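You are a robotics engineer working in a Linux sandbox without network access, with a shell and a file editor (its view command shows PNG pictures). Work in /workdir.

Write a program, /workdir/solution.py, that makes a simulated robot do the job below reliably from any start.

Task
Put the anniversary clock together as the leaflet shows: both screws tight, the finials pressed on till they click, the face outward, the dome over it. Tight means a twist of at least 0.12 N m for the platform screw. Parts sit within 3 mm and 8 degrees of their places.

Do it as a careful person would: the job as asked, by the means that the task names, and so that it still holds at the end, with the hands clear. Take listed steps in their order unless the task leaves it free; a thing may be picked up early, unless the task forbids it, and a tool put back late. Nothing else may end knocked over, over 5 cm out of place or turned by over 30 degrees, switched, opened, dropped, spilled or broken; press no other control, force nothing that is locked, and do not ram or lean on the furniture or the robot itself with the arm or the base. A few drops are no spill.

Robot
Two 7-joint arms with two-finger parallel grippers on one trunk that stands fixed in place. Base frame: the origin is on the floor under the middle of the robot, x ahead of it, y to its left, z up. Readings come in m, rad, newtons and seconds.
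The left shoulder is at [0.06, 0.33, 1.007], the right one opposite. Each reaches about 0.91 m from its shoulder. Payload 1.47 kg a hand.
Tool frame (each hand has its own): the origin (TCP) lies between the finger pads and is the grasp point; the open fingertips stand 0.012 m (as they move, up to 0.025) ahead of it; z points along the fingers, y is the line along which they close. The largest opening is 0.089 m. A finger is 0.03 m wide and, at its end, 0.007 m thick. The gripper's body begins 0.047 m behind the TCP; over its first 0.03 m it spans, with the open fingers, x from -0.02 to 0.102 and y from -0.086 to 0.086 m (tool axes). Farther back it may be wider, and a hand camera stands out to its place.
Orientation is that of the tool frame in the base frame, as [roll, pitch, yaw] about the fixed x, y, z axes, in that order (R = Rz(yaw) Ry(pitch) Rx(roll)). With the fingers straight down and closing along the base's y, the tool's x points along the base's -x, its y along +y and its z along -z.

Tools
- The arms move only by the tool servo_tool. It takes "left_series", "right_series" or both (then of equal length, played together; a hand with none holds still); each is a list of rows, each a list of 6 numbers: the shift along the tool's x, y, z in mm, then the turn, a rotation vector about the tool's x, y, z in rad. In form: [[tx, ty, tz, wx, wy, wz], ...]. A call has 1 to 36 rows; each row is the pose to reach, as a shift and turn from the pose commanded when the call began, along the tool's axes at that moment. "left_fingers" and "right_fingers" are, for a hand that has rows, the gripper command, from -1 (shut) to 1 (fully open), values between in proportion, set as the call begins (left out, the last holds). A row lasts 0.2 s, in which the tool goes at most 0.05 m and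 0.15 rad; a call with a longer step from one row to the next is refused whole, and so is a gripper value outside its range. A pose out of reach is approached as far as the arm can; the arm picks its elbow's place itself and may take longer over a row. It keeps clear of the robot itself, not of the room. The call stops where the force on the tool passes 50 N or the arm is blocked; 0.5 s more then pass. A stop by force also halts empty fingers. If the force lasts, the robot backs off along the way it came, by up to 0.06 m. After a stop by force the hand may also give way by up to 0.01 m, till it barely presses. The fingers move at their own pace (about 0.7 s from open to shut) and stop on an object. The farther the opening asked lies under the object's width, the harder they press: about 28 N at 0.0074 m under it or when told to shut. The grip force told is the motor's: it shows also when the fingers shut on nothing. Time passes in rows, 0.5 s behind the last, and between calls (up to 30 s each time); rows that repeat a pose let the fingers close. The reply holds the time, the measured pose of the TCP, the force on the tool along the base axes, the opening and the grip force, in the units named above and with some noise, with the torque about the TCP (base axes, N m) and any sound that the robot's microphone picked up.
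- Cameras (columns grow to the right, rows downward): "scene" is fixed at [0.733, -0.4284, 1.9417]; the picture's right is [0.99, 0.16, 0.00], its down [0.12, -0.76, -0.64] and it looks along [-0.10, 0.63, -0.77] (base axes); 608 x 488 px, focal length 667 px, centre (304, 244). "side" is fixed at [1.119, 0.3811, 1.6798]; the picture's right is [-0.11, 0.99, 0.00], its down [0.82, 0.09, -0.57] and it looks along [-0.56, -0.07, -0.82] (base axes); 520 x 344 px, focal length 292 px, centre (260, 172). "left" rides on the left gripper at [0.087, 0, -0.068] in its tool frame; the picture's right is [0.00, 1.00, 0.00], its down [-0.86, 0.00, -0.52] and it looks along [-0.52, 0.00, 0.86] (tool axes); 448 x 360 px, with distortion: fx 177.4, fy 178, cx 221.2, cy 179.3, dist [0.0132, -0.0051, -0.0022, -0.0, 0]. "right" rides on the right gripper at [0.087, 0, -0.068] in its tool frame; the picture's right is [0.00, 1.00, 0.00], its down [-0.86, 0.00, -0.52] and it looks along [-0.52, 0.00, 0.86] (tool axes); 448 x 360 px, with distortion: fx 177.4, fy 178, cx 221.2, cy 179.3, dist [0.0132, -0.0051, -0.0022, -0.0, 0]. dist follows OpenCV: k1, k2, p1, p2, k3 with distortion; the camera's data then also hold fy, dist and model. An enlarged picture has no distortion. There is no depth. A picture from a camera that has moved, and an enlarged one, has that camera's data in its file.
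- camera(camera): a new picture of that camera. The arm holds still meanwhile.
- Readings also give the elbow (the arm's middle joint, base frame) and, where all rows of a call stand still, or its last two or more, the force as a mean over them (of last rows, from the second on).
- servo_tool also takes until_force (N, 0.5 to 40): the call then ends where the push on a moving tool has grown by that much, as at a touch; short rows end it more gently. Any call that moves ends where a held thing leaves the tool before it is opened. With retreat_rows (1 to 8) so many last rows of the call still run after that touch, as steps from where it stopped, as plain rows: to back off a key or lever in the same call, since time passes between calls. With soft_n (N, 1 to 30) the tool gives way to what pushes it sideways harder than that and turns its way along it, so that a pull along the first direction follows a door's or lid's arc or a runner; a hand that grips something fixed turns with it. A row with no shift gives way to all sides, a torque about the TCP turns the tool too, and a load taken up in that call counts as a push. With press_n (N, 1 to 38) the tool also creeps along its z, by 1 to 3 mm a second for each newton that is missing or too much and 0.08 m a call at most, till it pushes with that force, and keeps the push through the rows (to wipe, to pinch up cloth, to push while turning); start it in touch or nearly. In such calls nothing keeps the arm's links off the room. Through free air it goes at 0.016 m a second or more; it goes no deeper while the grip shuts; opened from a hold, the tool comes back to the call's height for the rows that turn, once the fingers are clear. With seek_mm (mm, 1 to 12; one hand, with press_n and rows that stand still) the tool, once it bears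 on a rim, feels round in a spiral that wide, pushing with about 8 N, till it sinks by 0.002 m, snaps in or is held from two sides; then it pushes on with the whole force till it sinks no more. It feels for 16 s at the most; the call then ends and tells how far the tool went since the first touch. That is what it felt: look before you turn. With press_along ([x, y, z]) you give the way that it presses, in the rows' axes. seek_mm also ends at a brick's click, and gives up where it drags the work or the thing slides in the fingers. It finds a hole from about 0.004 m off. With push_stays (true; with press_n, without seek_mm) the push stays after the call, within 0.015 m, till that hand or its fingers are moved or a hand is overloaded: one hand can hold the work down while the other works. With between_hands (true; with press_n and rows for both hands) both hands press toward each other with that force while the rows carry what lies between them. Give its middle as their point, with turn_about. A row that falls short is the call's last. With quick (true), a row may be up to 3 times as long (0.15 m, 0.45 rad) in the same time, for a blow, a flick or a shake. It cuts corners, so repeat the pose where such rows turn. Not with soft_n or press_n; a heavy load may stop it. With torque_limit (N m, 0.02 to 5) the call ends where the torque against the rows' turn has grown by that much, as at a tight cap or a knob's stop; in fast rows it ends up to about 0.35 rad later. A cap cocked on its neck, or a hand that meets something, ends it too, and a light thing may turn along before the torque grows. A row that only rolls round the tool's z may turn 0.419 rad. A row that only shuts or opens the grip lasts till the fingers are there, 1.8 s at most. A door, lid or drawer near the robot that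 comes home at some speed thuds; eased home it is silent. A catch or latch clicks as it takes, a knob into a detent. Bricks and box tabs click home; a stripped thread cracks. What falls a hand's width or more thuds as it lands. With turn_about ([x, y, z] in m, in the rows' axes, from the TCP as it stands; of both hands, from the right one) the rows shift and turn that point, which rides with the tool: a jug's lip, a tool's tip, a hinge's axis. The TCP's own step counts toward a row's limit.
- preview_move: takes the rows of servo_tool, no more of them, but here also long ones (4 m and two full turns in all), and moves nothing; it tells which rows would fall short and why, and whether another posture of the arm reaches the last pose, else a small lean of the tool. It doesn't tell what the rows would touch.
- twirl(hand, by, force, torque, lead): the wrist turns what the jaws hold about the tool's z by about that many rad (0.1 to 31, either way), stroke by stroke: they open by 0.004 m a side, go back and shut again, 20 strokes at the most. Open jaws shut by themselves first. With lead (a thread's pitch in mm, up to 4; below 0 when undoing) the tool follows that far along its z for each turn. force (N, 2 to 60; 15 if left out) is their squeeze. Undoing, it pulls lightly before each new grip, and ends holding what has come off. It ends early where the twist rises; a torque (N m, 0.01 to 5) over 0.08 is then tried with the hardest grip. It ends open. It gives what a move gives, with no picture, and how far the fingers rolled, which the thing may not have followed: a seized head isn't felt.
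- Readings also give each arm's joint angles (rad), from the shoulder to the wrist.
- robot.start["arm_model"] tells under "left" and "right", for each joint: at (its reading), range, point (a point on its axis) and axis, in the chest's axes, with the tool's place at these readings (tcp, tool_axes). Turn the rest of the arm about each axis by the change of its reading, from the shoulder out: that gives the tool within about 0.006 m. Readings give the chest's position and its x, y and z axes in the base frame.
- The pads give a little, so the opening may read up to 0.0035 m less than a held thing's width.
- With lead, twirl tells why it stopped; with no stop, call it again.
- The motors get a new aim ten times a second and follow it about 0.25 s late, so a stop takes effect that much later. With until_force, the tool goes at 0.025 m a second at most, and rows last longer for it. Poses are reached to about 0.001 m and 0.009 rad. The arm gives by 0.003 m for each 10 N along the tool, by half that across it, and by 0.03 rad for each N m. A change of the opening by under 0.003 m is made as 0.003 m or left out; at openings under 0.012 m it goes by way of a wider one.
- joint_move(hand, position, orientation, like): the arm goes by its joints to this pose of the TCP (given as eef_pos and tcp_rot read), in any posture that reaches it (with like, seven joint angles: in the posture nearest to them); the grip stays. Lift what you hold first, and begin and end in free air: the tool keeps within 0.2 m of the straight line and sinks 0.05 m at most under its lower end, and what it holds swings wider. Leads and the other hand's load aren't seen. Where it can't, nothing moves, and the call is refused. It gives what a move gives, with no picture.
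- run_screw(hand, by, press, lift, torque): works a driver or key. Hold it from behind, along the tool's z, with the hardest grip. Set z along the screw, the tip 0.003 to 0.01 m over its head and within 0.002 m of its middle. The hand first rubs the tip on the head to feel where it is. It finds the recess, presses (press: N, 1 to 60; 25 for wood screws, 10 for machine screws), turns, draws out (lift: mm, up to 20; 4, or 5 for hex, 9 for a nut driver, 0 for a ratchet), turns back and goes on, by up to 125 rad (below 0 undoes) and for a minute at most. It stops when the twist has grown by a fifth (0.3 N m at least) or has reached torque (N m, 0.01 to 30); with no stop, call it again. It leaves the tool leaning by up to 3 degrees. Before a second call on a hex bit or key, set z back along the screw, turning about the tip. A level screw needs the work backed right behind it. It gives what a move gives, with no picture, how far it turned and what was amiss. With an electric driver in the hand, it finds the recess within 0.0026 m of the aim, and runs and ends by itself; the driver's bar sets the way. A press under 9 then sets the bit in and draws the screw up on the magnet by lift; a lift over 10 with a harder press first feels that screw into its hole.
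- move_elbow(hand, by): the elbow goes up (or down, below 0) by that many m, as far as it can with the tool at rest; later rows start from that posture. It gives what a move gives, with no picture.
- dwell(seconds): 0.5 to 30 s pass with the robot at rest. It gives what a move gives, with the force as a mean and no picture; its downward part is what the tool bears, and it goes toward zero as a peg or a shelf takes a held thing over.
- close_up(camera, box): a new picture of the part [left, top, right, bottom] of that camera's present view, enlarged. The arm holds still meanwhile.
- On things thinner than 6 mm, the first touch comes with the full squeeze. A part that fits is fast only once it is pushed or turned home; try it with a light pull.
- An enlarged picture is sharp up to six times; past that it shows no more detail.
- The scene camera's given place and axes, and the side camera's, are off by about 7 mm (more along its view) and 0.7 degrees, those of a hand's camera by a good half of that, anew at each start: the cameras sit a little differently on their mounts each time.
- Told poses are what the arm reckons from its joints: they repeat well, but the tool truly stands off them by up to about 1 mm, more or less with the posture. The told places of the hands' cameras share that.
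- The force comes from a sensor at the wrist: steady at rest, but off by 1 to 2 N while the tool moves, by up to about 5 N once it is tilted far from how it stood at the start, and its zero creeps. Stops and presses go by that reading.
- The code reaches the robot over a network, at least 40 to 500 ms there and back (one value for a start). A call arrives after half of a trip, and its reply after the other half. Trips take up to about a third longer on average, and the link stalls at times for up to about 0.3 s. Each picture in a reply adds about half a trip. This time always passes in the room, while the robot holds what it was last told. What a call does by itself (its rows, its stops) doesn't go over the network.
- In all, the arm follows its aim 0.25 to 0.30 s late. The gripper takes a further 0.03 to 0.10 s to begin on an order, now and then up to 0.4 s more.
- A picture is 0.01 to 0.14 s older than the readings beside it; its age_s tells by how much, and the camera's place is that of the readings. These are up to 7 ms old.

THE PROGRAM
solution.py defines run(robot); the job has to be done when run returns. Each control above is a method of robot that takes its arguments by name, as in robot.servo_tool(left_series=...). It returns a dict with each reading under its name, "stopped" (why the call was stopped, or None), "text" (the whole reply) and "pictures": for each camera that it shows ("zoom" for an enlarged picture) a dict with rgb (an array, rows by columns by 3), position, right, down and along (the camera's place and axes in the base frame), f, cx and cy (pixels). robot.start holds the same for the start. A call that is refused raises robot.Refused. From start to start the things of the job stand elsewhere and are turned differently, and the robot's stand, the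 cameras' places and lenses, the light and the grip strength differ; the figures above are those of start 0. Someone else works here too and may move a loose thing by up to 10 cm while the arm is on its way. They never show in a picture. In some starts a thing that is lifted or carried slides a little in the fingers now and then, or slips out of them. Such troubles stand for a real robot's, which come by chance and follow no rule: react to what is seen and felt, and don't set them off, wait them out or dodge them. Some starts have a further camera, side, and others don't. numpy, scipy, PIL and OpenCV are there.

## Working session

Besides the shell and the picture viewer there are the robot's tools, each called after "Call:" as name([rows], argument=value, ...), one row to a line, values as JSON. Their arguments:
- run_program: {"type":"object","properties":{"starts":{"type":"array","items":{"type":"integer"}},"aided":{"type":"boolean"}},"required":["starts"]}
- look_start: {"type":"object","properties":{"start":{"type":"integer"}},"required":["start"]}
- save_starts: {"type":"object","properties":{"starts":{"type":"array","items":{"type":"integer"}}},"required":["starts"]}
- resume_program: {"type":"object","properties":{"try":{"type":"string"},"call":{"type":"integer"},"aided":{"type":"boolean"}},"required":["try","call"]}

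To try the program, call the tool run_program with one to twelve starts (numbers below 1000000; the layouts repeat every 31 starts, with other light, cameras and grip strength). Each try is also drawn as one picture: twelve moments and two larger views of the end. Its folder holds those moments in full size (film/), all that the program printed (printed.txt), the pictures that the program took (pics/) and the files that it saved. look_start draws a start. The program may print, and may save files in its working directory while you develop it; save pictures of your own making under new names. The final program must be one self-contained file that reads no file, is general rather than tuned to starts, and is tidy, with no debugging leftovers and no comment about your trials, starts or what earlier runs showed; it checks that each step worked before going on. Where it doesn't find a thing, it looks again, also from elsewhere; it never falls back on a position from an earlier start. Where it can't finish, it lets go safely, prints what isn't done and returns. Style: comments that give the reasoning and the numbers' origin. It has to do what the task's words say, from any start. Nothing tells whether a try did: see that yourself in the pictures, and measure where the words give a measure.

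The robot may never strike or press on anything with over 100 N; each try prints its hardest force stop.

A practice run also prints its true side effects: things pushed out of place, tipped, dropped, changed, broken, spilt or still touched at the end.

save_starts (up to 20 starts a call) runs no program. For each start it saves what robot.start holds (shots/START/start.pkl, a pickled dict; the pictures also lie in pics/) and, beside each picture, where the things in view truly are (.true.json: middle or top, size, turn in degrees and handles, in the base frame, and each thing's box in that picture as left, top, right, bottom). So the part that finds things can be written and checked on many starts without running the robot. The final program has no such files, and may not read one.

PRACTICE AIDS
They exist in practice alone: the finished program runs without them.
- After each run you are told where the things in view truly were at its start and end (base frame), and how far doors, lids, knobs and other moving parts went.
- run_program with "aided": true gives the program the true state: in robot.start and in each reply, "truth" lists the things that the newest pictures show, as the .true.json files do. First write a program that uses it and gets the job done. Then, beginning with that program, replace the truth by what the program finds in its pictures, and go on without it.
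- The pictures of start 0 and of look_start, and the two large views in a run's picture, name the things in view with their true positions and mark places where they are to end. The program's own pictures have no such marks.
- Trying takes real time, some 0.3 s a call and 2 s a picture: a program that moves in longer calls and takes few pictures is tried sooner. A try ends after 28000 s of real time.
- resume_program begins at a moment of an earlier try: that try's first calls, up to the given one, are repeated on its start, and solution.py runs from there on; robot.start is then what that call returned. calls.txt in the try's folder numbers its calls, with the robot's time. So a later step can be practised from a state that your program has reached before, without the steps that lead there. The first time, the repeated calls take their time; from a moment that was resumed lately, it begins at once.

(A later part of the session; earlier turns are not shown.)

```bash
cd /workdir; cat src/f_world.py
```

```text
# ---------------------------------------------------------------- kinds of part, and how each can be held

OPEN_BY = 6 * MM    # round a part that is to be picked up
LET_GO_BY = 4 * MM  # from one that is set down


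def spins(n):
    return np.array([turn(z=2 * np.pi * k / n) for k in range(n)])


class Grip:
    """The tool's pose in a part's frame when the pads, this far apart, hold it at this point."""

    def __init__(self, pose, point, width, cost, rough=False):
        self.pose, self.point, self.width, self.cost = pose, point, width, cost
        self.rough = rough    # the part may turn anyhow as the fingers close, and tip over as they open
        self.let_go_by = 0.02 if rough else LET_GO_BY
        self.axial, self.camera_high = pose[2, 2] < -0.999, pose[2, 0] > -0.72


class Hold:
    """A place to pinch (mm): its height and x in the part, azimuths of the closing line, width between the pads.

    depths: how far the fingertips may pass that place, the best first; leans: the angles (degrees)
    that the fingers may make with the part's axis; offsets: how far the place may lie off the pads' middle.
    """

    axes = np.eye(4)

    def __init__(self, height, azimuths, width, depths, leans=range(0, 91, 15), cost=0.0, offsets=(0, 6, 10), x=0):
        self.point, self.azimuths, self.width, self.depths = np.array([x, 0, height]) * MM, azimuths, width, depths
        self.leans, self.cost, self.offsets = leans, cost, offsets

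    def grips(self, solid):
        point, width = self.point, self.width * MM
        boxes = hand_boxes(width)
        for bearing, lean, offset, depth in itertools.product(
                self.azimuths, {s * a for a in self.leans for s in SIDES},
                {s * x for x in self.offsets for s in SIDES}, self.depths):
            pose = (shift(*point) @ self.axes @ turn(z=np.radians(bearing - 90)) @ turn(y=np.pi + np.radians(lean))
                    @ shift(-offset * MM, 0, depth * MM - fingertip(width)))
            gaps = box_gaps(solid.cloud, pose, boxes, 1)
            if gaps[:3].min() > -0.4 * MM and gaps[3:].min() > 4 * MM:
                yield Grip(pose, point, width, self.cost + abs(lean) / 90 + (offset / 16) ** 2
                           + 0.25 * self.depths.index(depth))


class EndHold(Hold):
    """By both ends: the only hold on a round part that lies crosswise so far away that the hand must lean out to it."""

    axes = frame([0, 0, 0], [1, 0, 0], [0, 1, 0])

    def __init__(self, length):
        super().__init__(length / 2, (90, 270), length, (4.5, 3.2), (0,), 1.5, (0, 8, 11.5))


def by_corner(height, azimuths, width, over, tilt, leans, cost, x=0):
    """Holds for a part that lies with its axis so tilted and the place so high over the ground.

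    Leaning fingers reach that low only with their round corners.
    """
    above = over - FINGER_CORNER - np.clip(0.2 * over + 0.28, 0.7, 2)
    return [Hold(height, azimuths, width, (FINGER_CORNER + above * np.cos(slant),), (lean,), cost,
                 (FINGER_HALF - FINGER_CORNER - above * np.sin(slant),), x)
            for lean in leans for slant in [np.radians(abs(tilt - lean))]]


class Kind:
    """symmetry: the turns that leave the part looking the same.

    rests: the ways it can lie on a flat top, the handiest first: each as the tilt of its axis and
    the azimuth, in its own frame, of the side that is then uppermost (degrees).
    """

    def __init__(self, name, solid, symmetry, rests, holds):
        self.name, self.solid, self.symmetry, self.holds = name, solid, symmetry, holds
        self.count = {"weight": 4, "pillar": 2, "screw": 2, "finial": 2}.get(name, 1)
        self.round, self.rests = len(symmetry) > 4, [self.resting(*rest) for rest in rests]

    def resting(self, tilt, side=0):
        """The pose in which it lies like that at height zero, with its middle over the origin."""
        T = turn(y=-np.radians(tilt)) @ turn(z=-np.radians(side))
        return shift(*-apply(T, self.solid.middle)[:2], -apply(T, self.solid.points)[:, 2].min()) @ T

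    def nearest_rest(self, pose):
        """Number of the rest that a pose is most like."""
        ups = (pose @ self.symmetry)[:, 2, :3]
        return int(np.argmax([(ups @ rest[2, :3]).max() for rest in self.rests]))

    def grips(self):
        return [grip for hold in self.holds for grip in hold.grips(self.solid)]


def with_ends_swapped(turns, height):
    return np.concatenate([turns, turns @ shift(z=height * MM) @ turn(y=np.pi)])


ROUND = spins(24)
KINDS = {kind.name: kind for kind in [
    Kind("base", BASE, spins(2), [(0,)], []),
    Kind("pendulum", PENDULUM, spins(4), [(0,), (23,), (109,)], [
        Hold(45, (0, 22.5, 45, 67.5), 12.9, (7,), range(0, 76, 15), offsets=(0, 8)),
        *by_corner(45, (0,), 12.9, 7, 109, (45, 50, 60, 68, 75, 90, 109), 0.3)]),
    Kind("weight", WEIGHT, with_ends_swapped(spins(48), 15.8), [(0,), (90,)], [
        Hold(7.9, (90,), 16, (5.5, 4), (0, 8, 15, 30, 45, 60, 75, 90), offsets=(0, 9, 11.5)), EndHold(15.8)]),
    Kind("pillar", PILLAR, with_ends_swapped(ROUND, PILLAR_HEIGHT), [(0,), (90,)], [
        Hold(PILLAR_HEIGHT - 2, (90,), 15.2, (16,), (0,), offsets=(0,)),
        Hold(38, (90,), 13.8, (5,), (60, 75, 90), 0.3, (0,)),
        *by_corner(38, (90,), 15.2, 7.9, 90, (30, 38, 45, 53), 0.3), EndHold(PILLAR_HEIGHT)]),
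    Kind("platform", PLATFORM, spins(2), [(0,), (90, 90), (150, 90)], [
        Hold(2.1, (90,), 28, (6, 3, 1.3), (0, 10, 20, 30, 45), offsets=(0, 11)),
        *[hold for x in (0, 10, 22) for hold in by_corner(2.1, (90,), 28, 2.1, 0, (20, 30, 40, 50), 0.9 + x / 10, x)],
        Hold(9, range(0, 180, 20), 3.6, (3.2,), (30, 45, 55), 6.0, (12.2,), 12)]),
    Kind("screw", SCREW, ROUND, [(0,), (46,), (180,)], [
        # By the flange, for the pads would climb over the head. They end 1.4 mm short of the fingertips.
        Hold(4.7, (90,), 12.3, (3.1,), (0,), offsets=(0, 6, 11.5)),
        Hold(4.7, (90,), 12.3, (3.5,), range(10, 91, 10), 1.5, (0, 11.5)),
        Hold(4.7, (90,), 12.3, (2.8,), (135, 150, 180), 1.5, (0, 11.5))]),
    Kind("movement", MOVEMENT, spins(1), [(0,), (90, 270), (90, 0), (90, 180), (101, 90)], [
        Hold(26, (90, 270), 22, (10, 5), range(0, 91, 15), offsets=(0, 8)),
        Hold(30, (0, 180), 48, (6,), range(0, 91, 15), 0.6, (0, 8))]),
    Kind("finial", FINIAL, ROUND, [(0,), (90,)], [
        Hold(10, (90,), 11.7, (6.5, 4), range(0, 151, 15), offsets=(0, 7, 11.5)), EndHold(31)]),
    Kind("face", FACE, spins(1), [(90, 270), (90, 90)], [
        Hold(42, (0, 180), 49.6, (7, 4), (0, 15, 30, 45), offsets=(0, 9)),
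        *by_corner(36, (0, 180), 49.6, 1.5, 90, (27, 35, 45, 60, 90), 0.5)]),
    Kind("screwdriver", SCREWDRIVER, ROUND, [(83,)], [
        Hold(76, (90,), 34.6, (6, 3.5, 1), (25, 35, 45, 55, 65, 75, 83), offsets=(0, 6))]),
    Kind("dome", DOME, ROUND, [(0,)], [Hold(186, (90,), 22, (8, 5), range(0, 61, 15))])]}


# The screwdriver turns best held from behind, but lies too low to be taken so. One hand takes it by the neck,
# with its camera toward the tip, and leaves the other one the rest of the handle. A lean of 10 degrees adds reach.
BY_NECK = [g for g in Hold(44, (90,), 28.8, (6, 3), (75, 83, 90), offsets=(0,)).grips(SCREWDRIVER) if g.pose[2, 0] < 0]
FROM_BEHIND = list(Hold(80, (90,), 34.6, (13,), (0, 10), offsets=(0,)).grips(SCREWDRIVER))

# Nor can one hand turn over a screw that stands on its head. It takes the shank with the fingers' round corners,
# 0.8 mm short of the flange; that leaves room for the other hand's fingers, if they close crosswise to these.
BY_SHANK = list(Hold(0.1, (90,), 4.7, (FINGER_CORNER,), (125, 135, 145), offsets=(FINGER_HALF - FINGER_CORNER,)).grips(SCREW))
BY_FLANGE = list(Hold(4.7, (90,), 12.3, (2.8,), (0,), offsets=(0, 11)).grips(SCREW))


def rough_grips(thing, floor, places, yaws, leans):
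    """Pinches of a part just as it lies, as deep as the floor allows; for when its holds are blocked."""
    points, own = apply(thing.pose, thing.solid.cloud), turn(z=azimuth(thing.pose[:3, 0]))
    for place, yaw, lean, offset in itertools.product(places, yaws, {s * a for a in leans for s in SIDES},
                                                      {s * x for x in (0, 7, 10, 12) for s in SIDES}):
        T = shift(*apply(thing.pose, place)) @ own @ yaw @ turn(y=np.pi + lean) @ shift(x=offset * MM)
        x, y, _ = apply(inv(T), points).T
        y = y[np.abs(x) < FINGER_HALF * MM]
        width = round(np.ptp(y), 3)
        T = T @ shift(0, (y.min() + y.max()) / 2, -fingertip(width))
        depth = min((apply(T, hand_corners(hand_boxes(width)))[:, 2].min() - floor - 0.8 * MM) / np.cos(lean), 6 * MM)
        if depth > 0 and width < 0.07:
            yield Grip(inv(thing.pose) @ T @ shift(z=depth), place, width,
                       4 + abs(lean) + (offset / 16) ** 2 + 30 * width, rough=True)


class Thing:
    def __init__(self, solid, pose, kind=None, share=1.0):
        self.solid, self.pose, self.kind = solid, pose, kind
        self.share = share  # of its outline that was borne out when it was found; zero once its place is in doubt
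        self.host = None    # what it is fitted on

    @property
    def middle(self):
        return apply(self.pose, self.solid.middle)

    @property
    def placed(self):
        return self.solid, self.pose


def part(name, pose, share=1.0):
    return Thing(KINDS[name].solid, pose, KINDS[name], share)


# ---------------------------------------------------------------- what stands where, and the room left for a hand

class World:
    def __init__(self, table):
        self.table, self.boards, self.scenery, self.parts = table, [], [], []
        self.top = None     # outline of the table's top
        self.unseen = 0.0   # up to this height (base frame) there may be things not yet found

    def doubt(self):
        """Till the next survey, ways lead over the top of the leaflet, which is the tallest thing."""
        self.unseen = self.table + LEAFLET.high[2] + 0.02

    @property
    def centre(self):
        """Midway between the boards, with x from the left one to the right one."""
        left, right = (b.pose[:3, 3] for b in self.boards)
        return frame((left + right) / 2, UP, right - left)

    @property
    def things(self):
        return self.boards + self.scenery + self.parts

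    def ground(self, points):
        """Height of the table or board under each point."""
        points = np.asarray(points, float)
        z = np.full(points.shape[:-1], self.table)
        for b in self.boards:
            on = (np.abs(apply(inv(b.pose), points)[..., :2]) < b.solid.high[:2]).all(-1)
            z = np.where(on, self.table + BOARD_THICK, z)
        return z

    def floors(self, point):
        """The heights at which a part about this point may stand: a board's edge may be near, or a holder's flat top."""
        heights = set(self.ground(point + 0.008 * spins(8)[:, :3, 0]))
        for b in self.boards:
            place = apply(inv(b.pose), point)[:2]
            for piece in b.solid.pieces:
                low, high = piece.points.min(0), piece.points.max(0)
                if piece.stuff == WOOD and (high - low)[:2].min() > 0.015 and ((low[:2] < place) & (place < high[:2])).all():
                    heights.add(b.pose[2, 3] + high[2])
        return heights

    def shift_with_load(self, thing, pose):
        """Give a thing a new pose, and take along what is fitted on it."""
        for other in self.parts:
            if other.host is thing:
                self.shift_with_load(other, pose @ inv(thing.pose) @ other.pose)
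        thing.pose = pose

    def near(self, point, radius, but=()):
        """(solid, pose) of the things about a point, to be drawn with one that is being fitted."""
        return [t.placed for t in self.things if t not in but and norm(t.middle - point) < radius + t.solid.radius]

    def sunk(self, thing, pose):
        """How deep a part at this pose would stick in the ground, or a small one in a holder."""
        points = apply(pose, thing.solid.points)
        depth = (self.ground(points + 0.004 * spins(4)[:, None, :3, 0]).min(0) - points[:, 2]).max()
        for b in self.boards if thing.solid in (SCREW, WEIGHT) else ():
            depth = max(depth, *(-piece.distance(apply(inv(b.pose), points)).min() for piece in b.solid.pieces))
        return depth


class Room:
    """The world's obstacles as points: all of them near the fingers, one in 10 mm for the rest of the hand."""

    def __init__(self, world, but=(), extra=()):
        self.world, self.to_centre, self.half_width = world, inv(world.centre), 0.61
        clouds = [apply(T, solid.cloud) for solid, T in [t.placed for t in world.things if t not in but] + list(extra)]
        self.fine = np.vstack(clouds + [np.zeros((1, 3))])
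        self.coarse = np.asfortranarray(thinned(self.fine, 0.01), np.float32)
        self.tree, self.coarse_tree = (cKDTree(points, balanced_tree=False) for points in (self.fine, self.coarse))

    def pierced(self, tools, boxes):
        """A quick test of many poses at once: whether something lies right within the hand."""
        probes = boxes.mean(1)[:, None] + np.diff(boxes, axis=1) * np.outer([-0.5, 0, 0.5], [0, 0, 1])
        radii = np.repeat(np.diff(boxes, axis=1).min((1, 2)) / 2, 3)
        probes[..., 2] = np.clip(probes[..., 2], boxes[:, :1, 2] + radii[::3, None], boxes[:, 1:, 2] - radii[::3, None])
        probes = np.vstack([*probes, *probes * [1, -1, 1]])
        points = tools[:, None, :3, 3] + np.einsum("kij,pj->kpi", tools[:, :3, :3], probes)
        return (self.coarse_tree.query(points, distance_upper_bound=radii.max())[0] < np.tile(radii, 2)).any(1)

    def gap(self, T, boxes, corners, exact=True):
        """Room between the hand and the things, and between the fingers and the ground.

        Only the fingers may come really close: the rest of the hand is known less well.
        """
        gaps = box_gaps(self.coarse, T, boxes) - 5 * MM
        if exact and gaps[:3].min() < 8 * MM:
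            low, high = boxes[:3, 0].min(0), boxes[:3, 1].max(0)
            close = self.tree.query_ball_point(apply(T, [0, 0, (low[2] + high[2]) / 2]), np.hypot(high[1], 0.039) + 8 * MM)
            gaps[:3] = np.minimum(box_gaps(self.fine[close], T, boxes[:3], 1) - [0, 0, 1.5 * MM], 8 * MM)
        points = apply(T, corners)
        height = points[:, 2] - self.world.ground(points) - np.where(corners[:, 2] < -0.04, 6 * MM, 0)
        return min(gaps.min(), self.wall_gap(T, corners) + 0.015 * (not exact)), height.min()

    def wall_gap(self, T, corners):
        """The table fills a recess 1.3 m wide; the forearm joins the wrist sideways, and needs more room."""
        aside = np.abs(apply(self.to_centre @ T, corners)[:, 0]) + np.where(corners[:, 2] < -0.2, 0.07, 0)
        return self.half_width - aside.max()

    def load_gap(self, solid, T):
        """Room round the bounding box of a thing that is carried."""
        box, lowest = np.array([[solid.low, solid.high]]) - solid.middle, apply(T, solid.points)
        return min(box_gaps(self.coarse, T @ shift(*solid.middle), box)[0] - 3 * MM,
                   (lowest[:, 2] - self.world.ground(lowest)).min())

    def free(self, arm, T, opening):
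        """Room for the hand, its load and the forearm on the way somewhere, with the fingers at any opening up to this."""
        boxes, corners = hand_shape(round(opening, 3), round(min(opening, arm.opening), 3))
        gap = min(self.gap(T, boxes, corners, exact=False))
        if arm.held:
            gap = min(gap, self.load_gap(arm.held[0].solid, T @ arm.held[1]))
        wrist = arm.wrist(T)
        forearm = wrist + np.outer([0, 0.25, 0.5], arm.shoulder + 0.25 * UP - wrist)
        return min(gap, lengths(self.coarse[:, None] - forearm).min() - 0.06)

    def elbow_gap(self, arm, elbow):
        return min(0.55 - abs(apply(self.to_centre, elbow)[0]), elbow[0] - arm.shoulder[0] + arm.rear)

    def suits(self, arm, T):
        """Whether the arm truly reaches a pose, with room for its elbow; strain is only a quick estimate."""
        joints = arm.posture(T)
        return joints is not None and self.elbow_gap(arm, arm.chain(joints)[1][3]) > -0.01


@functools.lru_cache(maxsize=256)
def hand_shape(opening, gap=None):
    boxes = hand_boxes(opening, gap)
    return boxes, hand_corners(boxes)


def route(arm, room, goal, opening, ample):
    """A short way to a pose that keeps this ample gap to everything; right at a tight end less will do.

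    Rows never set the elbow right again, and can leave the wrist flipped over; so the hand only goes up and
    down by rows, and crosses by the joints into a posture of our choice.
    Returns the stations up, the postures across and the stations down; None if there is no way.
    """
    # A hand that starts far out to the side shows that there is room there.
    room.half_width -= min(room.wall_gap(arm.pose, hand_shape(round(opening, 3))[1]), 0)
    # Close to a joint's limit no posture may be found for the goal, though rows lead there from one a little higher.
    above = next((joints for lift in (0, 0.03, 0.06) for joints in [arm.posture(raised(goal, lift))] if joints is not None), None)
    ends = (arm.pose, arm.reading("joint angles")), (goal, None if above is None else arm.solve(goal, above, [0] * 4))
    at_ends = [room.free(arm, T, opening) - 2 * MM for T, _ in ends]

    def lifted(T, height, back):
        out = T.copy()
        out[:3, 3] += back * unit((arm.shoulder - T[:3, 3]) * [1, 1, 0])
        out[2, 3] = max(out[2, 3], height)
        return out

    def follow(end, A, B, joints):
        for share in np.linspace(0, 1, int(norm(A[:3, 3] - B[:3, 3]) / 0.015 + 1.99))[1:]:
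            T = A + (B - A) * share
            wanted = min(ample, at_ends[end] + 0.15 * norm((T - ends[end][0])[:2, 3]))
            if joints is not None:
                joints = arm.solve(T, joints) if room.free(arm, T, opening) > wanted else None
            if joints is None or not elbow_clear(joints):
                return None
            if (np.abs(joints) > np.maximum(np.abs(ends[end][1]), ELBOW_ASIDE) + 0.25)[[2, 4]].any():    # a roll runs away
                return None
        return joints

    def elbow_clear(joints):
        return room.elbow_gap(arm, arm.chain(joints)[1][3]) > min(room.elbow_gap(arm, arm.reading("elbow")), 0) - 0.02

    @functools.cache
    def leg(end, height, back):
        """From an end up to that height: straight up while the arm reaches, then back toward the shoulder."""
        T, joints = ends[end]
        top = lifted(T, height, back)
        for share in (1, 0.6, 0.3, 0) if back else (1,):
            knee = lifted(T, T[2, 3] + share * (height - T[2, 3]), 0)
            reached = follow(end, knee, top, follow(end, T, knee, joints))
            if reached is not None:
                return [B for A, B in ((T, knee), (knee, top)) if not np.allclose(A, B)], reached
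        return None

    def crossing(a, b, splits=2):
        """Postures that lead from a to b. The joints move evenly, so the tool sags on a long swing; that one is split."""
        A, B = arm.chain(a)[0], arm.chain(b)[0]
        n = int(norm(A[:3, 3] - B[:3, 3]) / 0.02 + np.abs(a - b).max() / 0.12) + 2
        for share in sorted(np.arange(1, n) / n, key=lambda share: abs(share - 0.5)):
            T = arm.chain(a + (b - a) * share)[0]
            # Well within what joint_move allows, so that it takes this plain way.
            if T[2, 3] < min(A[2, 3], B[2, 3]) - 0.03 or norm((T - A - (B - A) * share)[:3, 3]) > 0.12:
                T = arm.chain((a + b) / 2)[0]
                T[:3, 3] = (A + B)[:3, 3] / 2
                for middle in (arm.solve(T, (a + b) / 2, [0] * 6), arm.posture(T), (a + b) / 2) if splits else ():
                    first = middle is not None and crossing(a, middle, splits - 1)
                    second = first and crossing(middle, b, splits - 1)
                    if second:
                        return first + second
                return None
            if not elbow_clear(a + (b - a) * share) or room.free(arm, T, opening) < ample or T[2, 3] < lowest:
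                return None
        return [b]

    backs = 0, 0.04, 0.08, 0.14, 0.22
    for lowest in sorted({room.world.unseen, 0}, reverse=True):    # over all that may stand unseen, if the arm can
        low = max(min(T[2, 3] for T, _ in ends), lowest + 0.03)
        for _, height, back in sorted((rise + 1.2 * back, low + rise, back) for back in backs
                                      for rise in (0, 0.03, 0.06, 0.1, 0.14, 0.18, 0.23, 0.29, 0.36)):
            up, down = (next(filter(None, (leg(end, height, b) for b in backs if b >= back)), None) for end in (0, 1))
            postures = up and down and crossing(up[1], down[1])
            if postures:
                return up[0], postures, down[0][::-1][1:] + [goal] * bool(down[0])
    return None


# ---------------------------------------------------------------- choosing a grip

def backed(T, way):
    """The tool's pose that much higher, as nearly as it can go without moving along its closing line."""
    return shift(*(way * unit(UP - T[:3, 1] * T[2, 1]))) @ T


def tightness(gap, ample, least):
    return np.inf if gap < least else 2.0 * max(1 - gap / ample, 0) ** 2


class Stances:
    """The ways for one arm to have a part at one of some poses, with each grip; coming and going straight up."""

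    def __init__(self, arm, room, grips, poses, rise, spare, costs=0.0, surcharge=lambda k: 0.0):
        self.arm, self.room, self.grips, self.poses, self.rise, self.spare = arm, room, grips, poses, rise, spare
        self.surcharge = surcharge    # the part of a pose's cost that takes long to work out
        self.rough = np.zeros((len(grips), len(poses))) + costs    # a quick lower bound of each stance's cost
        for g, rough in enumerate(self.rough):
            tools = poses @ grips[g].pose
            lean, roll = np.arccos(np.clip(-tools[:, 2, 2], -1, 1)), np.arcsin(np.minimum(np.abs(tools[:, 2, 1]), 1))
            lowest = (self.shape(g)[1] @ tools[:, 2, :3].T).min(0) + tools[:, 2, 3]
            rough += 0.3 * lean + 2 * roll + np.where((roll > 0.5) | (lowest < room.world.table + 0.4 * MM), np.inf, 0)
            possible = np.isfinite(rough)
            if possible.any():
                rough[possible] += arm.strain(np.array([tools[possible], shift(z=rise) @ tools[possible]])).max(0)
        self.bound, self.known = self.rough.min(1), {}

    def shape(self, g):
        return hand_shape(self.grips[g].width + self.spare, self.grips[g].width)

    def cost(self, g, k, limit=np.inf):
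        shape, tool = self.shape(g), self.poses[k] @ self.grips[g].pose
        gap, height = self.room.gap(tool, *shape)
        least = 0 if self.grips[g].rough else 0.5 * MM    # as a last resort, the fingers may brush a holder
        cost = self.rough[g, k] + tightness(gap, 5 * MM, least) + tightness(height, 2 * MM, 0.4 * MM) / 2
        for up in np.arange(0.012, self.rise + 0.011, 0.012):
            if cost < limit:
                higher = self.room.gap(backed(tool, up), *shape)[0]
                if higher < gap:
                    cost, gap = cost + tightness(higher, 5 * MM, least), higher
        if cost < limit and tool[2, 2] > -0.95 and not self.room.suits(self.arm, raised(tool, self.rise)):
            return np.inf
        return cost + self.surcharge(k) if cost < limit else cost

    def best(self, g):
        """Cost and number of the best pose for this grip."""
        if g not in self.known:
            self.known[g] = self.search(g)
        return self.known[g]

    def search(self, g):
        best, order = (np.inf, None), np.argsort(self.rough[g])[:min(100, np.isfinite(self.rough[g]).sum())]
        for k in order[~self.room.pierced(self.poses[order] @ self.grips[g].pose, self.shape(g)[0])]:
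            if self.rough[g, k] >= best[0]:
                break
            best = min(best, (self.cost(g, k, best[0]), k), key=lambda pair: pair[0])
        return best


class Strokes(Stances):
    """Stances all round a screw, 15 degrees apart; a stroke needs so many steps of them in a row, clockwise."""

    STEPS = 7

    def search(self, g):
        costs = [self.cost(g, k) if np.isfinite(rough) else np.inf for k, rough in enumerate(self.rough[g])]
        worst = np.max([np.roll(costs, step) for step in range(self.STEPS + 1)], axis=0)
        return worst.min(), int(worst.argmin())


class Plan:
    def __init__(self, cost=np.inf, thing=None, arm=None, grip=None, poses=(None,), spare=OPEN_BY, seat=None):
        self.cost, self.thing, self.arm, self.grip, self.spare = cost, thing, arm, grip, spare
        self.poses, self.taken, self.put = poses, poses[0], poses[-1]    # the part's pose at each end
        self.seat = seat    # None if it is only set down
        self.passes_to = None   # the other hand's plan, if that one gets the part from this one


def best_plan(thing, *ends, seat=None):
    """The cheapest grip that suits these ends of a carry."""
    plan, grips = Plan(), ends[0].grips
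    bounds = np.array([g.cost for g in grips]) + sum(end.bound for end in ends)
    for g in np.argsort(bounds):
        cost, poses = bounds[g], []
        for end in ends:
            if cost < plan.cost:
                more, k = end.best(g)
                cost += more - end.bound[g]
                poses.append(None if k is None else end.poses[k])
        if cost < plan.cost:
            plan = Plan(cost, thing, ends[0].arm, grips[g], poses, ends[0].spare, seat)
    return plan


def cheapest(plans):
    return min(plans, key=lambda plan: plan.cost, default=Plan())
```

```bash
cd /workdir; sed -n 1,420p src/i_job.py
```

```text
# ---------------------------------------------------------------- the job

TIGHT = 0.19    # N m; well over the 0.12 asked for, but short of the 0.3 at which the whole clock turns along


class Seat:
    """Where a part goes on its host, and how far above that place it meets its socket, pin or rod (mm)."""

    def __init__(self, name, host, place, entry, clear=None):
        self.kind, self.host, self.offset = KINDS[name], host, shift(*np.array(place) * MM)
        self.entry, self.clear = entry * MM, (clear or entry) * MM    # from clear up it can move sideways
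        self.release = SHANK * MM - 0.6 * MM if name == "screw" else 0.0    # a screw is let go before it is in
        self.catch = 1.6 * MM if name == "finial" else 0.0    # a finial stays that high till it is pressed home
        self.thing, self.snug, self.tight = None, False, False


def leaflet_steps():
    platform = PLINTH + PILLAR_HEIGHT
    return [Seat("pendulum", "base", (0, 0, PLINTH), 7),
            *[Seat("weight", "pendulum", (x * ARM_PIN, y * ARM_PIN, ARM_TOP), 13.3)
              for x, y in ((1, 1), (-1, -1), (1, -1), (-1, 1))],
            *[Seat("pillar", "base", (s * ROD, 0, PLINTH), ROD_TOP - PLINTH) for s in SIDES],
            Seat("platform", "base", (0, 0, platform), ROD_TOP - platform),
            *[Seat("screw", "base", (s * ROD, 0, platform + PLATFORM_THICK - SHANK), SHANK) for s in SIDES],
            Seat("movement", "platform", (0, 0, PLATFORM_THICK), 8.3),
            *[Seat("finial", "movement", (s * 17, 2, CASE_TOP), 6.5) for s in SIDES],
            Seat("face", "movement", (0, -13, 3), 18.3),
            Seat("dome", "base", (0, 0, LEDGE), PLINTH - LEDGE, 150)]


def laid_level(thing):
    """The same pose for a round part, spun so that its y axis is level: pads then close level on it too."""
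    T = thing.pose
    if thing.kind.round and abs(T[2, 2]) < 0.9995:
        return frame(T[:3, 3], T[:3, 2], UP)
    return T


def grounded(solid, pose):
    """A part's attitude as a rest: with its middle over the origin, and just clear of height zero."""
    return shift(*-apply(pose, solid.middle)[:2], MM - apply(pose, solid.points)[:, 2].min()) @ pose


def topples(pose):
    """Ways to stand a platform that has fallen over on an end or an edge, so that it tips onto its flat underside."""
    along = unit(pose[:3, 0] * [1, 1, 0])
    swings = [0.45 * along] + [by * np.cross(UP, along) for by in (1.85, 2.0, 2.15)]
    for T in (grounded(PLATFORM, turn(*s * by) @ pose) for by in swings for s in SIDES):
        if T[2, 2] > 0.2:    # it falls away from its pins, and is to land in the middle of its spot
            yield shift(*0.65 * apply(T, PLATFORM.middle)[2] * unit(T[:3, 2] * [1, 1, 0])) @ T, 1 - 2 * T[2, 2]


class Planner(Scout):
    def __init__(self, robot):
        super().__init__(robot)
        self.seats = leaflet_steps()
        self.screws = [seat for seat in self.seats if seat.kind.name == "screw"]
        self.cradle = None    # how the screwdriver lay on its board
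        self.detours = 0      # since a part was last fitted; each makes the next one less welcome
        self.latest = None    # the plan being carried out

    def host(self, seat):
        return next((other.thing for other in self.seats if other.kind.name == seat.host), self.base)

    def goal(self, seat):
        return self.host(seat).pose @ seat.offset

    def takes(self, arm, thing, grips, skew=0.0):
        """With a skew, the fingers come wider open and turned by that much, and swing the part round as they close."""
        about, poses = shift(*thing.middle), laid_level(thing) @ thing.kind.symmetry
        poses = np.concatenate([about @ turn(z=yaw) @ inv(about) @ poses for yaw in {skew, -skew}])
        spare = OPEN_BY + 1.4 * min(thing.solid.radius, 0.025) * np.sin(skew)
        return Stances(arm, self.room(arm, [thing]), grips, poses, 0.04, spare, 10 * skew)

    def puts(self, arm, things, seat):
        # From low down the camera sees neither pin nor hole.
        grips = [g for g in seat.kind.grips if not g.point[0] and g.camera_high and (seat.kind.name != "screw" or g.axial)]
        turns = spins(2) if seat.kind.name == "movement" else seat.kind.symmetry
        poses, costs = raised(self.goal(seat), seat.release) @ turns, 0.0
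        if seat.kind.name == "movement":
            # It fits either way round; but with its front turned right away, the wrist can't bring the face round to it.
            for face in self.loose(KINDS["face"]):
                away = unit((poses[0, :3, 3] - self.nearer_arm(face.middle).shoulder) * [1, 1, 0])
                costs = np.where(-poses[:, :3, 1] @ away > 0.7, np.inf, 0)
        # A flat view tells little of how far off the place is; a finial's small hole forgives that least.
        costs = costs + np.array([[4 * max(-g.pose[2, 0] - 0.4, 0) + 8 * (seat.kind.name == "finial") * max(-g.pose[2, 0] - 0.1, 0)]
                                  for g in grips])
        return Stances(arm, self.room(arm, things), grips, poses, seat.clear + 0.025, LET_GO_BY, costs)

    def spots(self, thing, arms, away_from):
        """Free, flat places on the table where these arms work at ease, and their costs."""
        world = self.world
        radius = max(lengths(apply(rest, thing.solid.points)[:, :2]).max() for rest in thing.kind.rests)
        # Clear of the walls, and no nearer to the table's edge than the boards are: a round part may roll.
        grid = np.array(list(itertools.product(np.arange(radius - 0.6, 0.6 - radius, 0.01),
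                                               np.arange(radius - 0.13, 0.25, 0.01), [0])))
        places, rim = apply(world.centre, grid), ConvexHull(world.top).equations
        places[:, 2] = world.ground(places)
        points = Room(world, [thing]).fine
        room = cKDTree(points[:, :2]).query(places[:, :2])[0] - radius
        tall = cKDTree(points[points[:, 2] > world.table + 0.05, :2]).query(places[:, :2])[0] - radius
        cost = (10 * np.maximum(0.04 - room, 0) + 8 * np.maximum(0.11 - tall, 0) + 5 * np.maximum(-0.06 - grid[:, 1], 0)
                + 10 * np.maximum(np.abs(grid[:, 0]) - 0.4, 0) + 0.5 * lengths(places - thing.middle))
        cost[(room < 0.006) | ((places[:, :2] @ rim[:, :2].T + rim[:, 2]).max(1) > -radius - 0.02)] = np.inf
        for arm in arms:
            cost += 12 * np.maximum(lengths((places - arm.shoulder)[:, :2]) - 0.62 - 2 * radius, 0)
        for other in away_from:    # and off the side from which a hand comes to it
            near = other.middle + np.outer([0, 0.06, 0.12], unit(self.nearer_arm(other.middle).shoulder - other.middle))
            apart = lengths((places[:, None] - near)[..., :2]).min(1)
            cost += 15 * np.maximum(0.06 + 2 * radius + 0.8 * other.solid.radius - apart, 0)
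        if away_from:
            cost[lengths((places - thing.middle)[:, :2]) < 0.05] = np.inf
        chosen = []
        for i in np.argsort(cost):
            if len(chosen) < 6 and np.isfinite(cost[i]) and all(norm(places[i] - places[k]) > 0.035 for k in chosen):
                chosen.append(i)
        return places[chosen], cost[chosen]

    @staticmethod
    def handier_rests(thing):
        """The ways to set a part down that are no worse than its present one, and their costs."""
        kind, now = thing.kind, thing.kind.nearest_rest(thing.pose)
        rests = [(rest, 2.5 * k) for k, rest in enumerate(kind.rests[:now + 1])]
        # The fingers are 31 mm wide, so a small part that is turned far over hangs clear of the table and is let go there.
        if kind.name == "weight" and now:
            rests += [(raised(kind.rests[0], height * MM), height / 8) for height in (5, 8)]
        return rests

    def layings(self, arm, thing, grips, rests, fitter, away_from=(), onward=()):
        """The stances for setting a part down on a free spot, in one of these rests; onward are those at its seats."""
        kind, options = thing.kind, [(thing.pose, np.inf, 0)]
        for place, cost in zip(*self.spots(thing, {arm, fitter}, away_from)):
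            to_fitter = unit((fitter.shoulder - place) * [1, 1, 0])
            for (rest, more), yaw, flip in itertools.product(rests, ROUND, spins(2) if kind.round else kind.symmetry):
                pose = shift(*place) @ yaw @ rest @ flip
                # A part that leans or lies is easiest to stand up if its top is toward the shoulder.
                askew = norm(pose[:2, 2]) - pose[:3, 2] @ to_fitter
                unchanged = angle(pose[:3, 2], thing.pose[:3, 2]) < 0.4 and norm(place - thing.middle) < 0.07
                options.append((pose, cost + 4 * unchanged, more + 0.6 * askew))
        (poses, costs, awkward), room = map(np.array, zip(*options)), self.room(arm, [thing])
        # One that is left lying had better be able to go straight on to a seat from there.
        lying, ways = (poses[:, 2, 2] < 0.5) & bool(onward), []
        alike = kind.symmetry[np.abs(kind.symmetry[:, 1, 1]) > 0.999] if kind.round else kind.symmetry
        for taker, like in itertools.product(self.arms if lying.any() else (), alike):
            seats = [puts for puts in onward if puts.arm is taker]
            takes = Stances(taker, room, seats[0].grips, poses @ like, 0.04, OPEN_BY, np.where(lying, 0, np.inf))
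            ways += [(takes, g, takes.grips[g].cost + min(puts.best(g)[0] for puts in seats))
                     for g in np.flatnonzero(np.isfinite(takes.bound + np.min([puts.bound for puts in seats], axis=0)))]
        awkward, costs = awkward + 2 * lying, costs + lying * self.detours
        hoped = np.where(lying, np.min([awkward] + [takes.rough[g] + rest for takes, g, rest in ways], axis=0), awkward)

        @functools.cache
        def let_down(k):
            best = awkward[k]
            for takes, g, rest in ways if lying[k] else ():
                if takes.rough[g, k] + rest < best:
                    best = min(best, takes.cost(g, k, best - rest) + rest)
            return best - hoped[k]

        return Stances(arm, room, grips, poses, 0.03, grips[0].let_go_by, costs + hoped, let_down)

    def staging_plan(self, arm, thing, fitter, away_from=(), onward=()):
        """Set the part down in a handier rest, or at least at a handier place."""
        kind, plan = thing.kind, Plan()
        if thing.solid is SCREW and thing.pose[2, 2] < -0.9 and not away_from:
            plan = best_plan(thing, self.takes(arm, thing, BY_SHANK))
            plan.passes_to = best_plan(thing, self.layings(self.other(arm), thing, BY_FLANGE, self.handier_rests(thing)[:2], fitter))
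            plan.cost += plan.passes_to.cost / 4    # there is no other way, so it need not be handy
            if plan.cost < 6:
                return plan
        puts = self.layings(arm, thing, kind.grips, self.handier_rests(thing), fitter, away_from, onward)
        swings = abs(thing.pose[2, 2]) < 0.99 if kind.round else kind.name != "platform"    # that one is too long
        for skew in (0, 0.3, 0.55):
            if plan.cost > puts.bound.min() + 10 * skew + 2 and (not skew or swings):
                plan = cheapest([plan, best_plan(thing, self.takes(arm, thing, kind.grips, skew), puts)])
        if plan.cost > 12 and thing.solid.radius < 0.06:
            plan = cheapest([plan, self.rough_plan(arm, thing, fitter, away_from)])
        return cheapest([Plan(), plan])

    def rough_plan(self, arm, thing, fitter, away_from):
        """Get hold of a part anyhow, and bring it into the open."""
        floors, rests = set(self.world.ground(apply(thing.pose, thing.solid.points))), [(grounded(thing.solid, thing.pose), 3)]
        choice = [thing.solid.middle], ROUND, (0, 0.25, 0.5)
        if thing.solid is PLATFORM:
            choice = [thing.solid.middle + [x, 0, 0] for x in (0, -0.036, 0.036)], spins(2), (0, 0.3, 0.55, 0.8, 0.95, 1.1)
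            rests += list(topples(thing.pose)) if thing.kind.nearest_rest(thing.pose) else []
        grips = [grip for floor in floors for grip in rough_grips(thing, floor, *choice)]
        if not grips:
            return Plan()
        room, puts = self.room(arm, [thing]), self.layings(arm, thing, grips, rests, fitter, away_from)
        return cheapest(best_plan(thing, Stances(arm, room, grips, thing.pose[None], 0.04, spare, cost), puts)
                        for spare, cost in ((OPEN_BY, 0), (OPEN_BY / 2, 1)))

    def plan(self, arms, things, seats):
        """The next carry. Of like parts the most awkward goes first, while it still has the choice of seats.

        It goes straight to a seat if that is nearly as easy as the seat allows; else it is set down for a better grip.
        """
        puts = {(arm, seat): self.puts(arm, things, seat) for arm in self.arms for seat in seats}
        ideal, plans = cheapest(best_plan(None, put) for put in puts.values()), []
        for thing in things:
            takes = {arm: self.takes(arm, thing, puts[arm, seats[0]].grips) for arm in arms}
            plan = cheapest(best_plan(thing, takes[arm], puts[arm, seat], seat=seat) for arm in arms for seat in seats)
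            if ideal.arm and plan.cost > ideal.cost + 2 + self.detours:
                detour = cheapest(self.staging_plan(arm, thing, ideal.arm, (), list(puts.values())) for arm in arms)
                detour.cost += ideal.cost + 1
                plan = detour if detour.cost + self.detours < plan.cost else plan
            plans.append(plan)
        plan = max(plans, key=lambda plan: plan.cost if plan.arm else 0)
        self.note("plan", seats[0].kind.name, ideal.arm and ideal.arm.name, ideal.cost, plan.arm and plan.arm.name, plan.cost,
                  "direct" if plan.seat else "staged", plan.grip and to_row(inv(plan.grip.pose)) * 1000)
        return plan

    def aside_plan(self, arms, thing, wanted):
        """Out of the way of the wanted part above all, and of the clock and the other loose parts."""
        others = [other for other in self.world.parts if not other.host and other is not thing]
        return cheapest(self.staging_plan(arm, thing, arm, [wanted] + others) for arm in arms)

    def hindrance(self, thing, planning, cost):
        """A loose neighbour that, put aside, makes a plan much cheaper; alone if possible, else as the first of several."""
        parts = self.world.parts
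        near = sorted((other for other in parts if not other.host and other not in (self.base, thing)),
                      key=lambda other: norm((other.middle - thing.middle)[:2]) - 1.8 * other.solid.radius)[:3]
        asides = [plan for other in near for plan in [self.aside_plan(self.arms, other, thing)] if plan.arm]
        for gone, aside in itertools.product(([], [plan.thing for plan in asides]), asides):
            self.world.parts = [other for other in parts if other not in gone + [aside.thing]]
            self.world.parts.append(part(aside.thing.kind.name, aside.put))
            freed = planning(self.arms, [thing]).cost
            self.world.parts = parts
            self.note("without", aside.thing.kind.name, len(gone), cost, freed)
            if freed < cost - 3:
                return aside.thing
        return None

    def driver_plan(self, arms, driver):
        """How to take the driver and give it a stroke on each screw that is still to be tightened; with one hand if it can."""
        def strokes(arm, grips):
            return [Strokes(arm, self.room(arm, [driver]), grips, raised(self.goal(seat), 0.006) @ ROUND, 0.026, 0)
                    for seat in self.screws if not seat.tight]

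        # With the camera on the handle's side, the handle would hide the blade.
        grips, plans = [g for g in driver.kind.grips if g.camera_high and g.pose[2, 0] < 0], []
        for arm in arms:
            passing = best_plan(driver, self.takes(arm, driver, BY_NECK))
            passing.passes_to = best_plan(driver, *strokes(self.other(arm), FROM_BEHIND))
            passing.cost += passing.passes_to.cost + 1
            plans += [passing, best_plan(driver, self.takes(arm, driver, grips), *strokes(arm, grips))]
        plan = cheapest([Plan()] + plans)
        self.note("plan driver", plan.arm and plan.arm.name, plan.cost, plan.passes_to and plan.passes_to.cost, plan.grip and to_row(inv(plan.grip.pose)) * 1000)
        return plan

    def sweep_plan(self, thing):
        """A straight push with the shut fingers that brings a hemmed-in part into the open: arm, first and last pose."""
        world, best, (boxes, corners) = self.world, (np.inf, None), hand_shape(0.0)
        points, others = apply(thing.pose, thing.solid.cloud), cKDTree(Room(world, [thing]).fine)
        floor, rooms = world.ground(points).min(), {arm: self.room(arm, [thing]) for arm in self.arms}
        for arm, way in itertools.product(self.arms, ROUND[:, :3, 0]):
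            # It must stay on its level, and not be driven into anything.
            passed, across = [points + s * way for s in (0.005, 0.01, 0.02, 0.03, 0.04)], np.cross(UP, way)
            free = [others.query(moved)[0].min() for moved in passed]
            if np.diff([others.query(points)[0].min()] + free)[:2].min() < -MM or (world.ground(passed) != floor).any():
                continue
            for spin, lean, aside, height in itertools.product(spins(4), (0, 0.3, 0.6), (0, 4, -4, 8, -8), (2, 5)):
                z = np.sin(lean) * unit((thing.middle - arm.shoulder) * [1, 1, 0]) - np.cos(lean) * UP
                T = frame(thing.middle + aside * MM * across, z, way) @ spin @ shift(z=-fingertip(0))
                T = raised(T, floor + height * MM - apply(T, corners)[:, 2].min())
                path = [shift(*s * way) @ T for s in np.arange(-thing.solid.radius - 0.02, 0.021, 0.008)]
                path = [raised(path[0], 0.04), raised(path[0], 0.02)] + path
                cost = (arm.strain(np.array(path)).max() + 2 * lean + abs(aside) / 8 + height / 4
                        + tightness(min(free[2:]), 0.02, 0.003))
                if cost < best[0] and box_gaps(points, T, boxes[:1], 1)[0] < -2 * MM:
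                    cost += tightness(min(min(rooms[arm].gap(P, boxes, corners)) for P in path), 4 * MM, MM)
                    best = min(best, (cost, (arm, path[2], path[-1])), key=lambda pair: pair[0])
        self.note("sweep", best[0])
        return best[1]

    def stowing_plan(self, arms, driver):
        grips, home = driver.kind.grips, self.world.boards[1].pose @ self.cradle
        return cheapest(best_plan(driver, self.takes(arm, driver, grips),
                                  Stances(arm, self.room(arm, [driver]), grips, home @ ROUND, 0.03, LET_GO_BY))
                        for arm in arms)


class Fitter(Planner):
    HARD = 7    # a plan's cost from which it has several tight spots

    def take(self, things, planning, clearings=2):
        """Choose a part and a grip, look closely, choose the grip again by what was seen, and pick the part up."""
        if not things:
            raise Trouble("the part is nowhere to be seen")
        first = planning(self.arms, things)
        thing = first.thing or things[0]
        views = self.examine(first.arm or self.nearer_arm(thing.middle), thing)
        if thing.solid is SCREWDRIVER and self.cradle is None:
            self.cradle = inv(self.world.boards[1].pose) @ thing.pose
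        plan = planning([first.arm], [thing]) if first.arm else first
        if plan.cost > first.cost + 1 or not plan.arm:
            plan = planning(self.arms, [thing])
        other = clearings and plan.cost > self.HARD and self.hindrance(thing, planning, plan.cost)
        if other:
            aside = self.take([other], lambda arms, _: self.aside_plan(arms, other, thing), 0)
            self.set_down(aside.arm, aside.put)
            return self.take([thing], planning, clearings - 1)
        if not plan.arm:
            if clearings and thing.solid.radius < 0.02 and self.sweep_out(thing):
                return self.take([thing], planning, clearings - 1)
            raise Trouble(f"no hand can take the {thing.kind.name} as it lay")
        self.latest = plan
        self.pick(plan, views)
        return self.hand_over(plan.arm).plan if plan.passes_to else plan

    def sweep_out(self, thing):
        sweep = self.sweep_plan(thing)
        if sweep:
            arm, first, last = sweep
            self.travel(arm, raised(first, 0.04), raised(first, 0.02), opening=0)
            why = arm.go(first, last, step=3 * MM, until_force=4)
            self.note("swept", why, (arm.pose - last)[:3, 3] * 1000)
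            self.move(arm, raised(arm.aim, 0.04), step=0.015)
            thing.pose = shift(*0.012 * unit((last - first)[:3, 3])) @ thing.pose    # if it has not rolled off sooner
        return bool(sweep)

    def lay_aside(self, arm):
        """Set a held part down on any free spot: in one of its rests if the arm can, else just as it hangs."""
        (thing, held), grip = arm.held, arm.plan.grip
        thing.pose = arm.pose @ held
        rests = [(rest, k) for k, rest in enumerate(thing.kind.rests)] + [(grounded(thing.solid, thing.pose), 6)]
        plan = best_plan(thing, self.layings(arm, thing, [Grip(inv(held), grip.point, grip.width, 0)], rests, arm))
        if plan.arm:
            self.set_down(arm, plan.put, look=False)

    def free_hands(self):
        """After a trouble: put down what a hand still holds, and get the fingers up and away from the work."""
        self.world.doubt()
        for remedy in (self.feel_hold, lambda arm: self.put_back(arm, look=False), self.lay_aside, self.lay_aside):
            for arm in self.arms:
                with contextlib.suppress(Trouble):
                    if arm.held:
                        remedy(arm)
        for arm in self.arms:
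            with contextlib.suppress(Trouble):
                if not arm.held and (arm.aim[2, 3] < self.world.table + 0.22 or self.other(arm).held):
                    arm.grip(arm.opening + OPEN_BY)
                    arm.go(backed(arm.aim, 0.04), step=0.01, until_force=12)

    def bring(self, seats):
        """One carry: to one of these like seats, or to a place for a better grip."""
        if len(self.loose(seats[0].kind)) < len(seats) and self.search_seats(seats):
            return
        if seats[0].kind.name in ("platform", "movement"):    # these hide the rods once they are in the hand
            self.sight_rods()
        plan = self.take(self.loose(seats[0].kind), lambda arms, things: self.plan(arms, things, seats))
        if plan.seat:
            self.insert(plan.arm, plan.seat)
            self.detours = 0
        else:
            self.set_down(plan.arm, plan.put)
            self.detours += 1

    def search_seats(self, seats):
        """A part that is missing from the table may have dropped onto its place. Returns whether one sits there well."""
        for seat in seats:
            goal, views = self.goal(seat), []
            thing = part(seat.kind.name, goal)
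            for _ in range(2):
                views.append(self.look(self.nearer_arm(thing.middle), thing.middle, thing.solid.radius + 0.004, views))
            thing.pose, share = max((self.refit(thing, views, FREE, 2 * MM, raised(goal, lift))
                                     for lift in np.arange(0, min(seat.entry, 0.012) + 0.003, 0.003)), key=lambda fitted: fitted[1])
            self.note("on seat", thing, thing.pose, views, share, to_row(inv(goal) @ thing.pose) * 1000)
            if share > 0.62 and all(norm(other.middle - thing.middle) > 0.005 for other in self.loose(seat.kind)):
                self.world.parts.append(thing)
                off = (thing.pose - goal)[:3, 3]
                if (norm(off[:2]) < 1.2 * MM and angle(thing.pose[:3, 2], UP) < 0.1
                        and -MM < off[2] < (SHANK + 0.3 if seat in self.screws else 2) * MM + seat.catch):
                    thing.pose, thing.host, seat.thing = goal, self.host(seat), thing
                    return True
        return False

    def glimpse(self, arm, point, radius):
        view = self.snap(arm, point, radius)
        view.hidden_by += [(thing.solid, view.tool @ pose) for thing, pose in filter(None, [arm.held])]
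        return view

    def measure_host(self, arm, seat):
        """Fit what this seat is on in the held part's own view, so that the camera's errors cancel."""
        base, host = self.base, self.host(seat)
        if host.solid in (BASE, PENDULUM):    # from higher seats the base is hidden
            # Only its rods tell how the round base is turned, and the pillars hide them.
            bare = not any(other.thing for other in self.seats if other.kind.name == "pillar")
            self.follow(arm, base, [0, 0, 0.035], 0.085, [0.002, 0.002, 2e-4, 1e-3, 1e-3, 0.02 if bare else 5e-4])
        if host is not base:
            doubt = [6e-4, 6e-4, 2e-4, 0.003, 0.003, 0.06] if host.solid is PENDULUM else [0.001, 0.001, 2e-4, 0.003, 0.003, 0.02]
            self.follow(arm, host, host.solid.middle * [1, 1, 0.7], host.solid.radius * 0.85, doubt)

    def follow(self, arm, thing, place, radius, doubt):
        view = self.glimpse(arm, apply(thing.pose, place), radius)
        pose, share = self.refit(thing, [view], belief(doubt), 2.5 * MM)
        self.note("host", thing, pose, [view], share, to_row(inv(thing.pose) @ pose) * 1000)
        if share < 0.27:
            raise Trouble(f"the {thing.kind.name} is not where it was")
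        carrier = thing if thing.solid is PENDULUM else self.base    # all else sits on pins, with hardly any play
        self.world.shift_with_load(carrier, pose @ inv(thing.pose) @ carrier.pose)

    def sight_mark(self, arm, seat):
        """By how much a seat's pin, its rod's end or the screw in that is off its believed place; None if it doesn't show."""
        solid, guess = FINIAL_PIN if seat.kind.name == "finial" else SCREW if seat.snug else ROD_END, self.goal(seat)
        view = self.glimpse(arm, apply(guess, solid.middle), 0.015)
        prior = belief([0.002, 0.002, 1e-5, 1e-4, 1e-4, 1e-4])
        pose, share = max((fit(solid, shift(x, y) @ guess, [view], prior, reach=1.5 * MM)
                           for x in (0, -0.002, 0.002) for y in (0, -0.002, 0.002)),
                          key=lambda fitted: fitted[1] - 40 * norm((fitted[0] - guess)[:3, 3]))    # a pin's top mimics its foot
        # The flatter the view, the more an error in the height passes for one along the line of sight.
        off, sight = (pose - guess)[:3, 3], unit(view.pose[:3, 3] - guess[:3, 3])
        off -= sight * [1, 1, 0] * (off @ sight) / (1 + 14 * sight[2] ** 2)
        self.note("mark", Thing(solid, guess), pose, [view], share, off * 1000, sight[2])
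        return off if share > 0.5 else None

    def aim_at(self, arm, seats):
        """Correct the clock's place by a close look at one rod or pin, and its turn too by a look at both rods."""
        offs = [self.sight_mark(arm, seat) for seat in seats]
```

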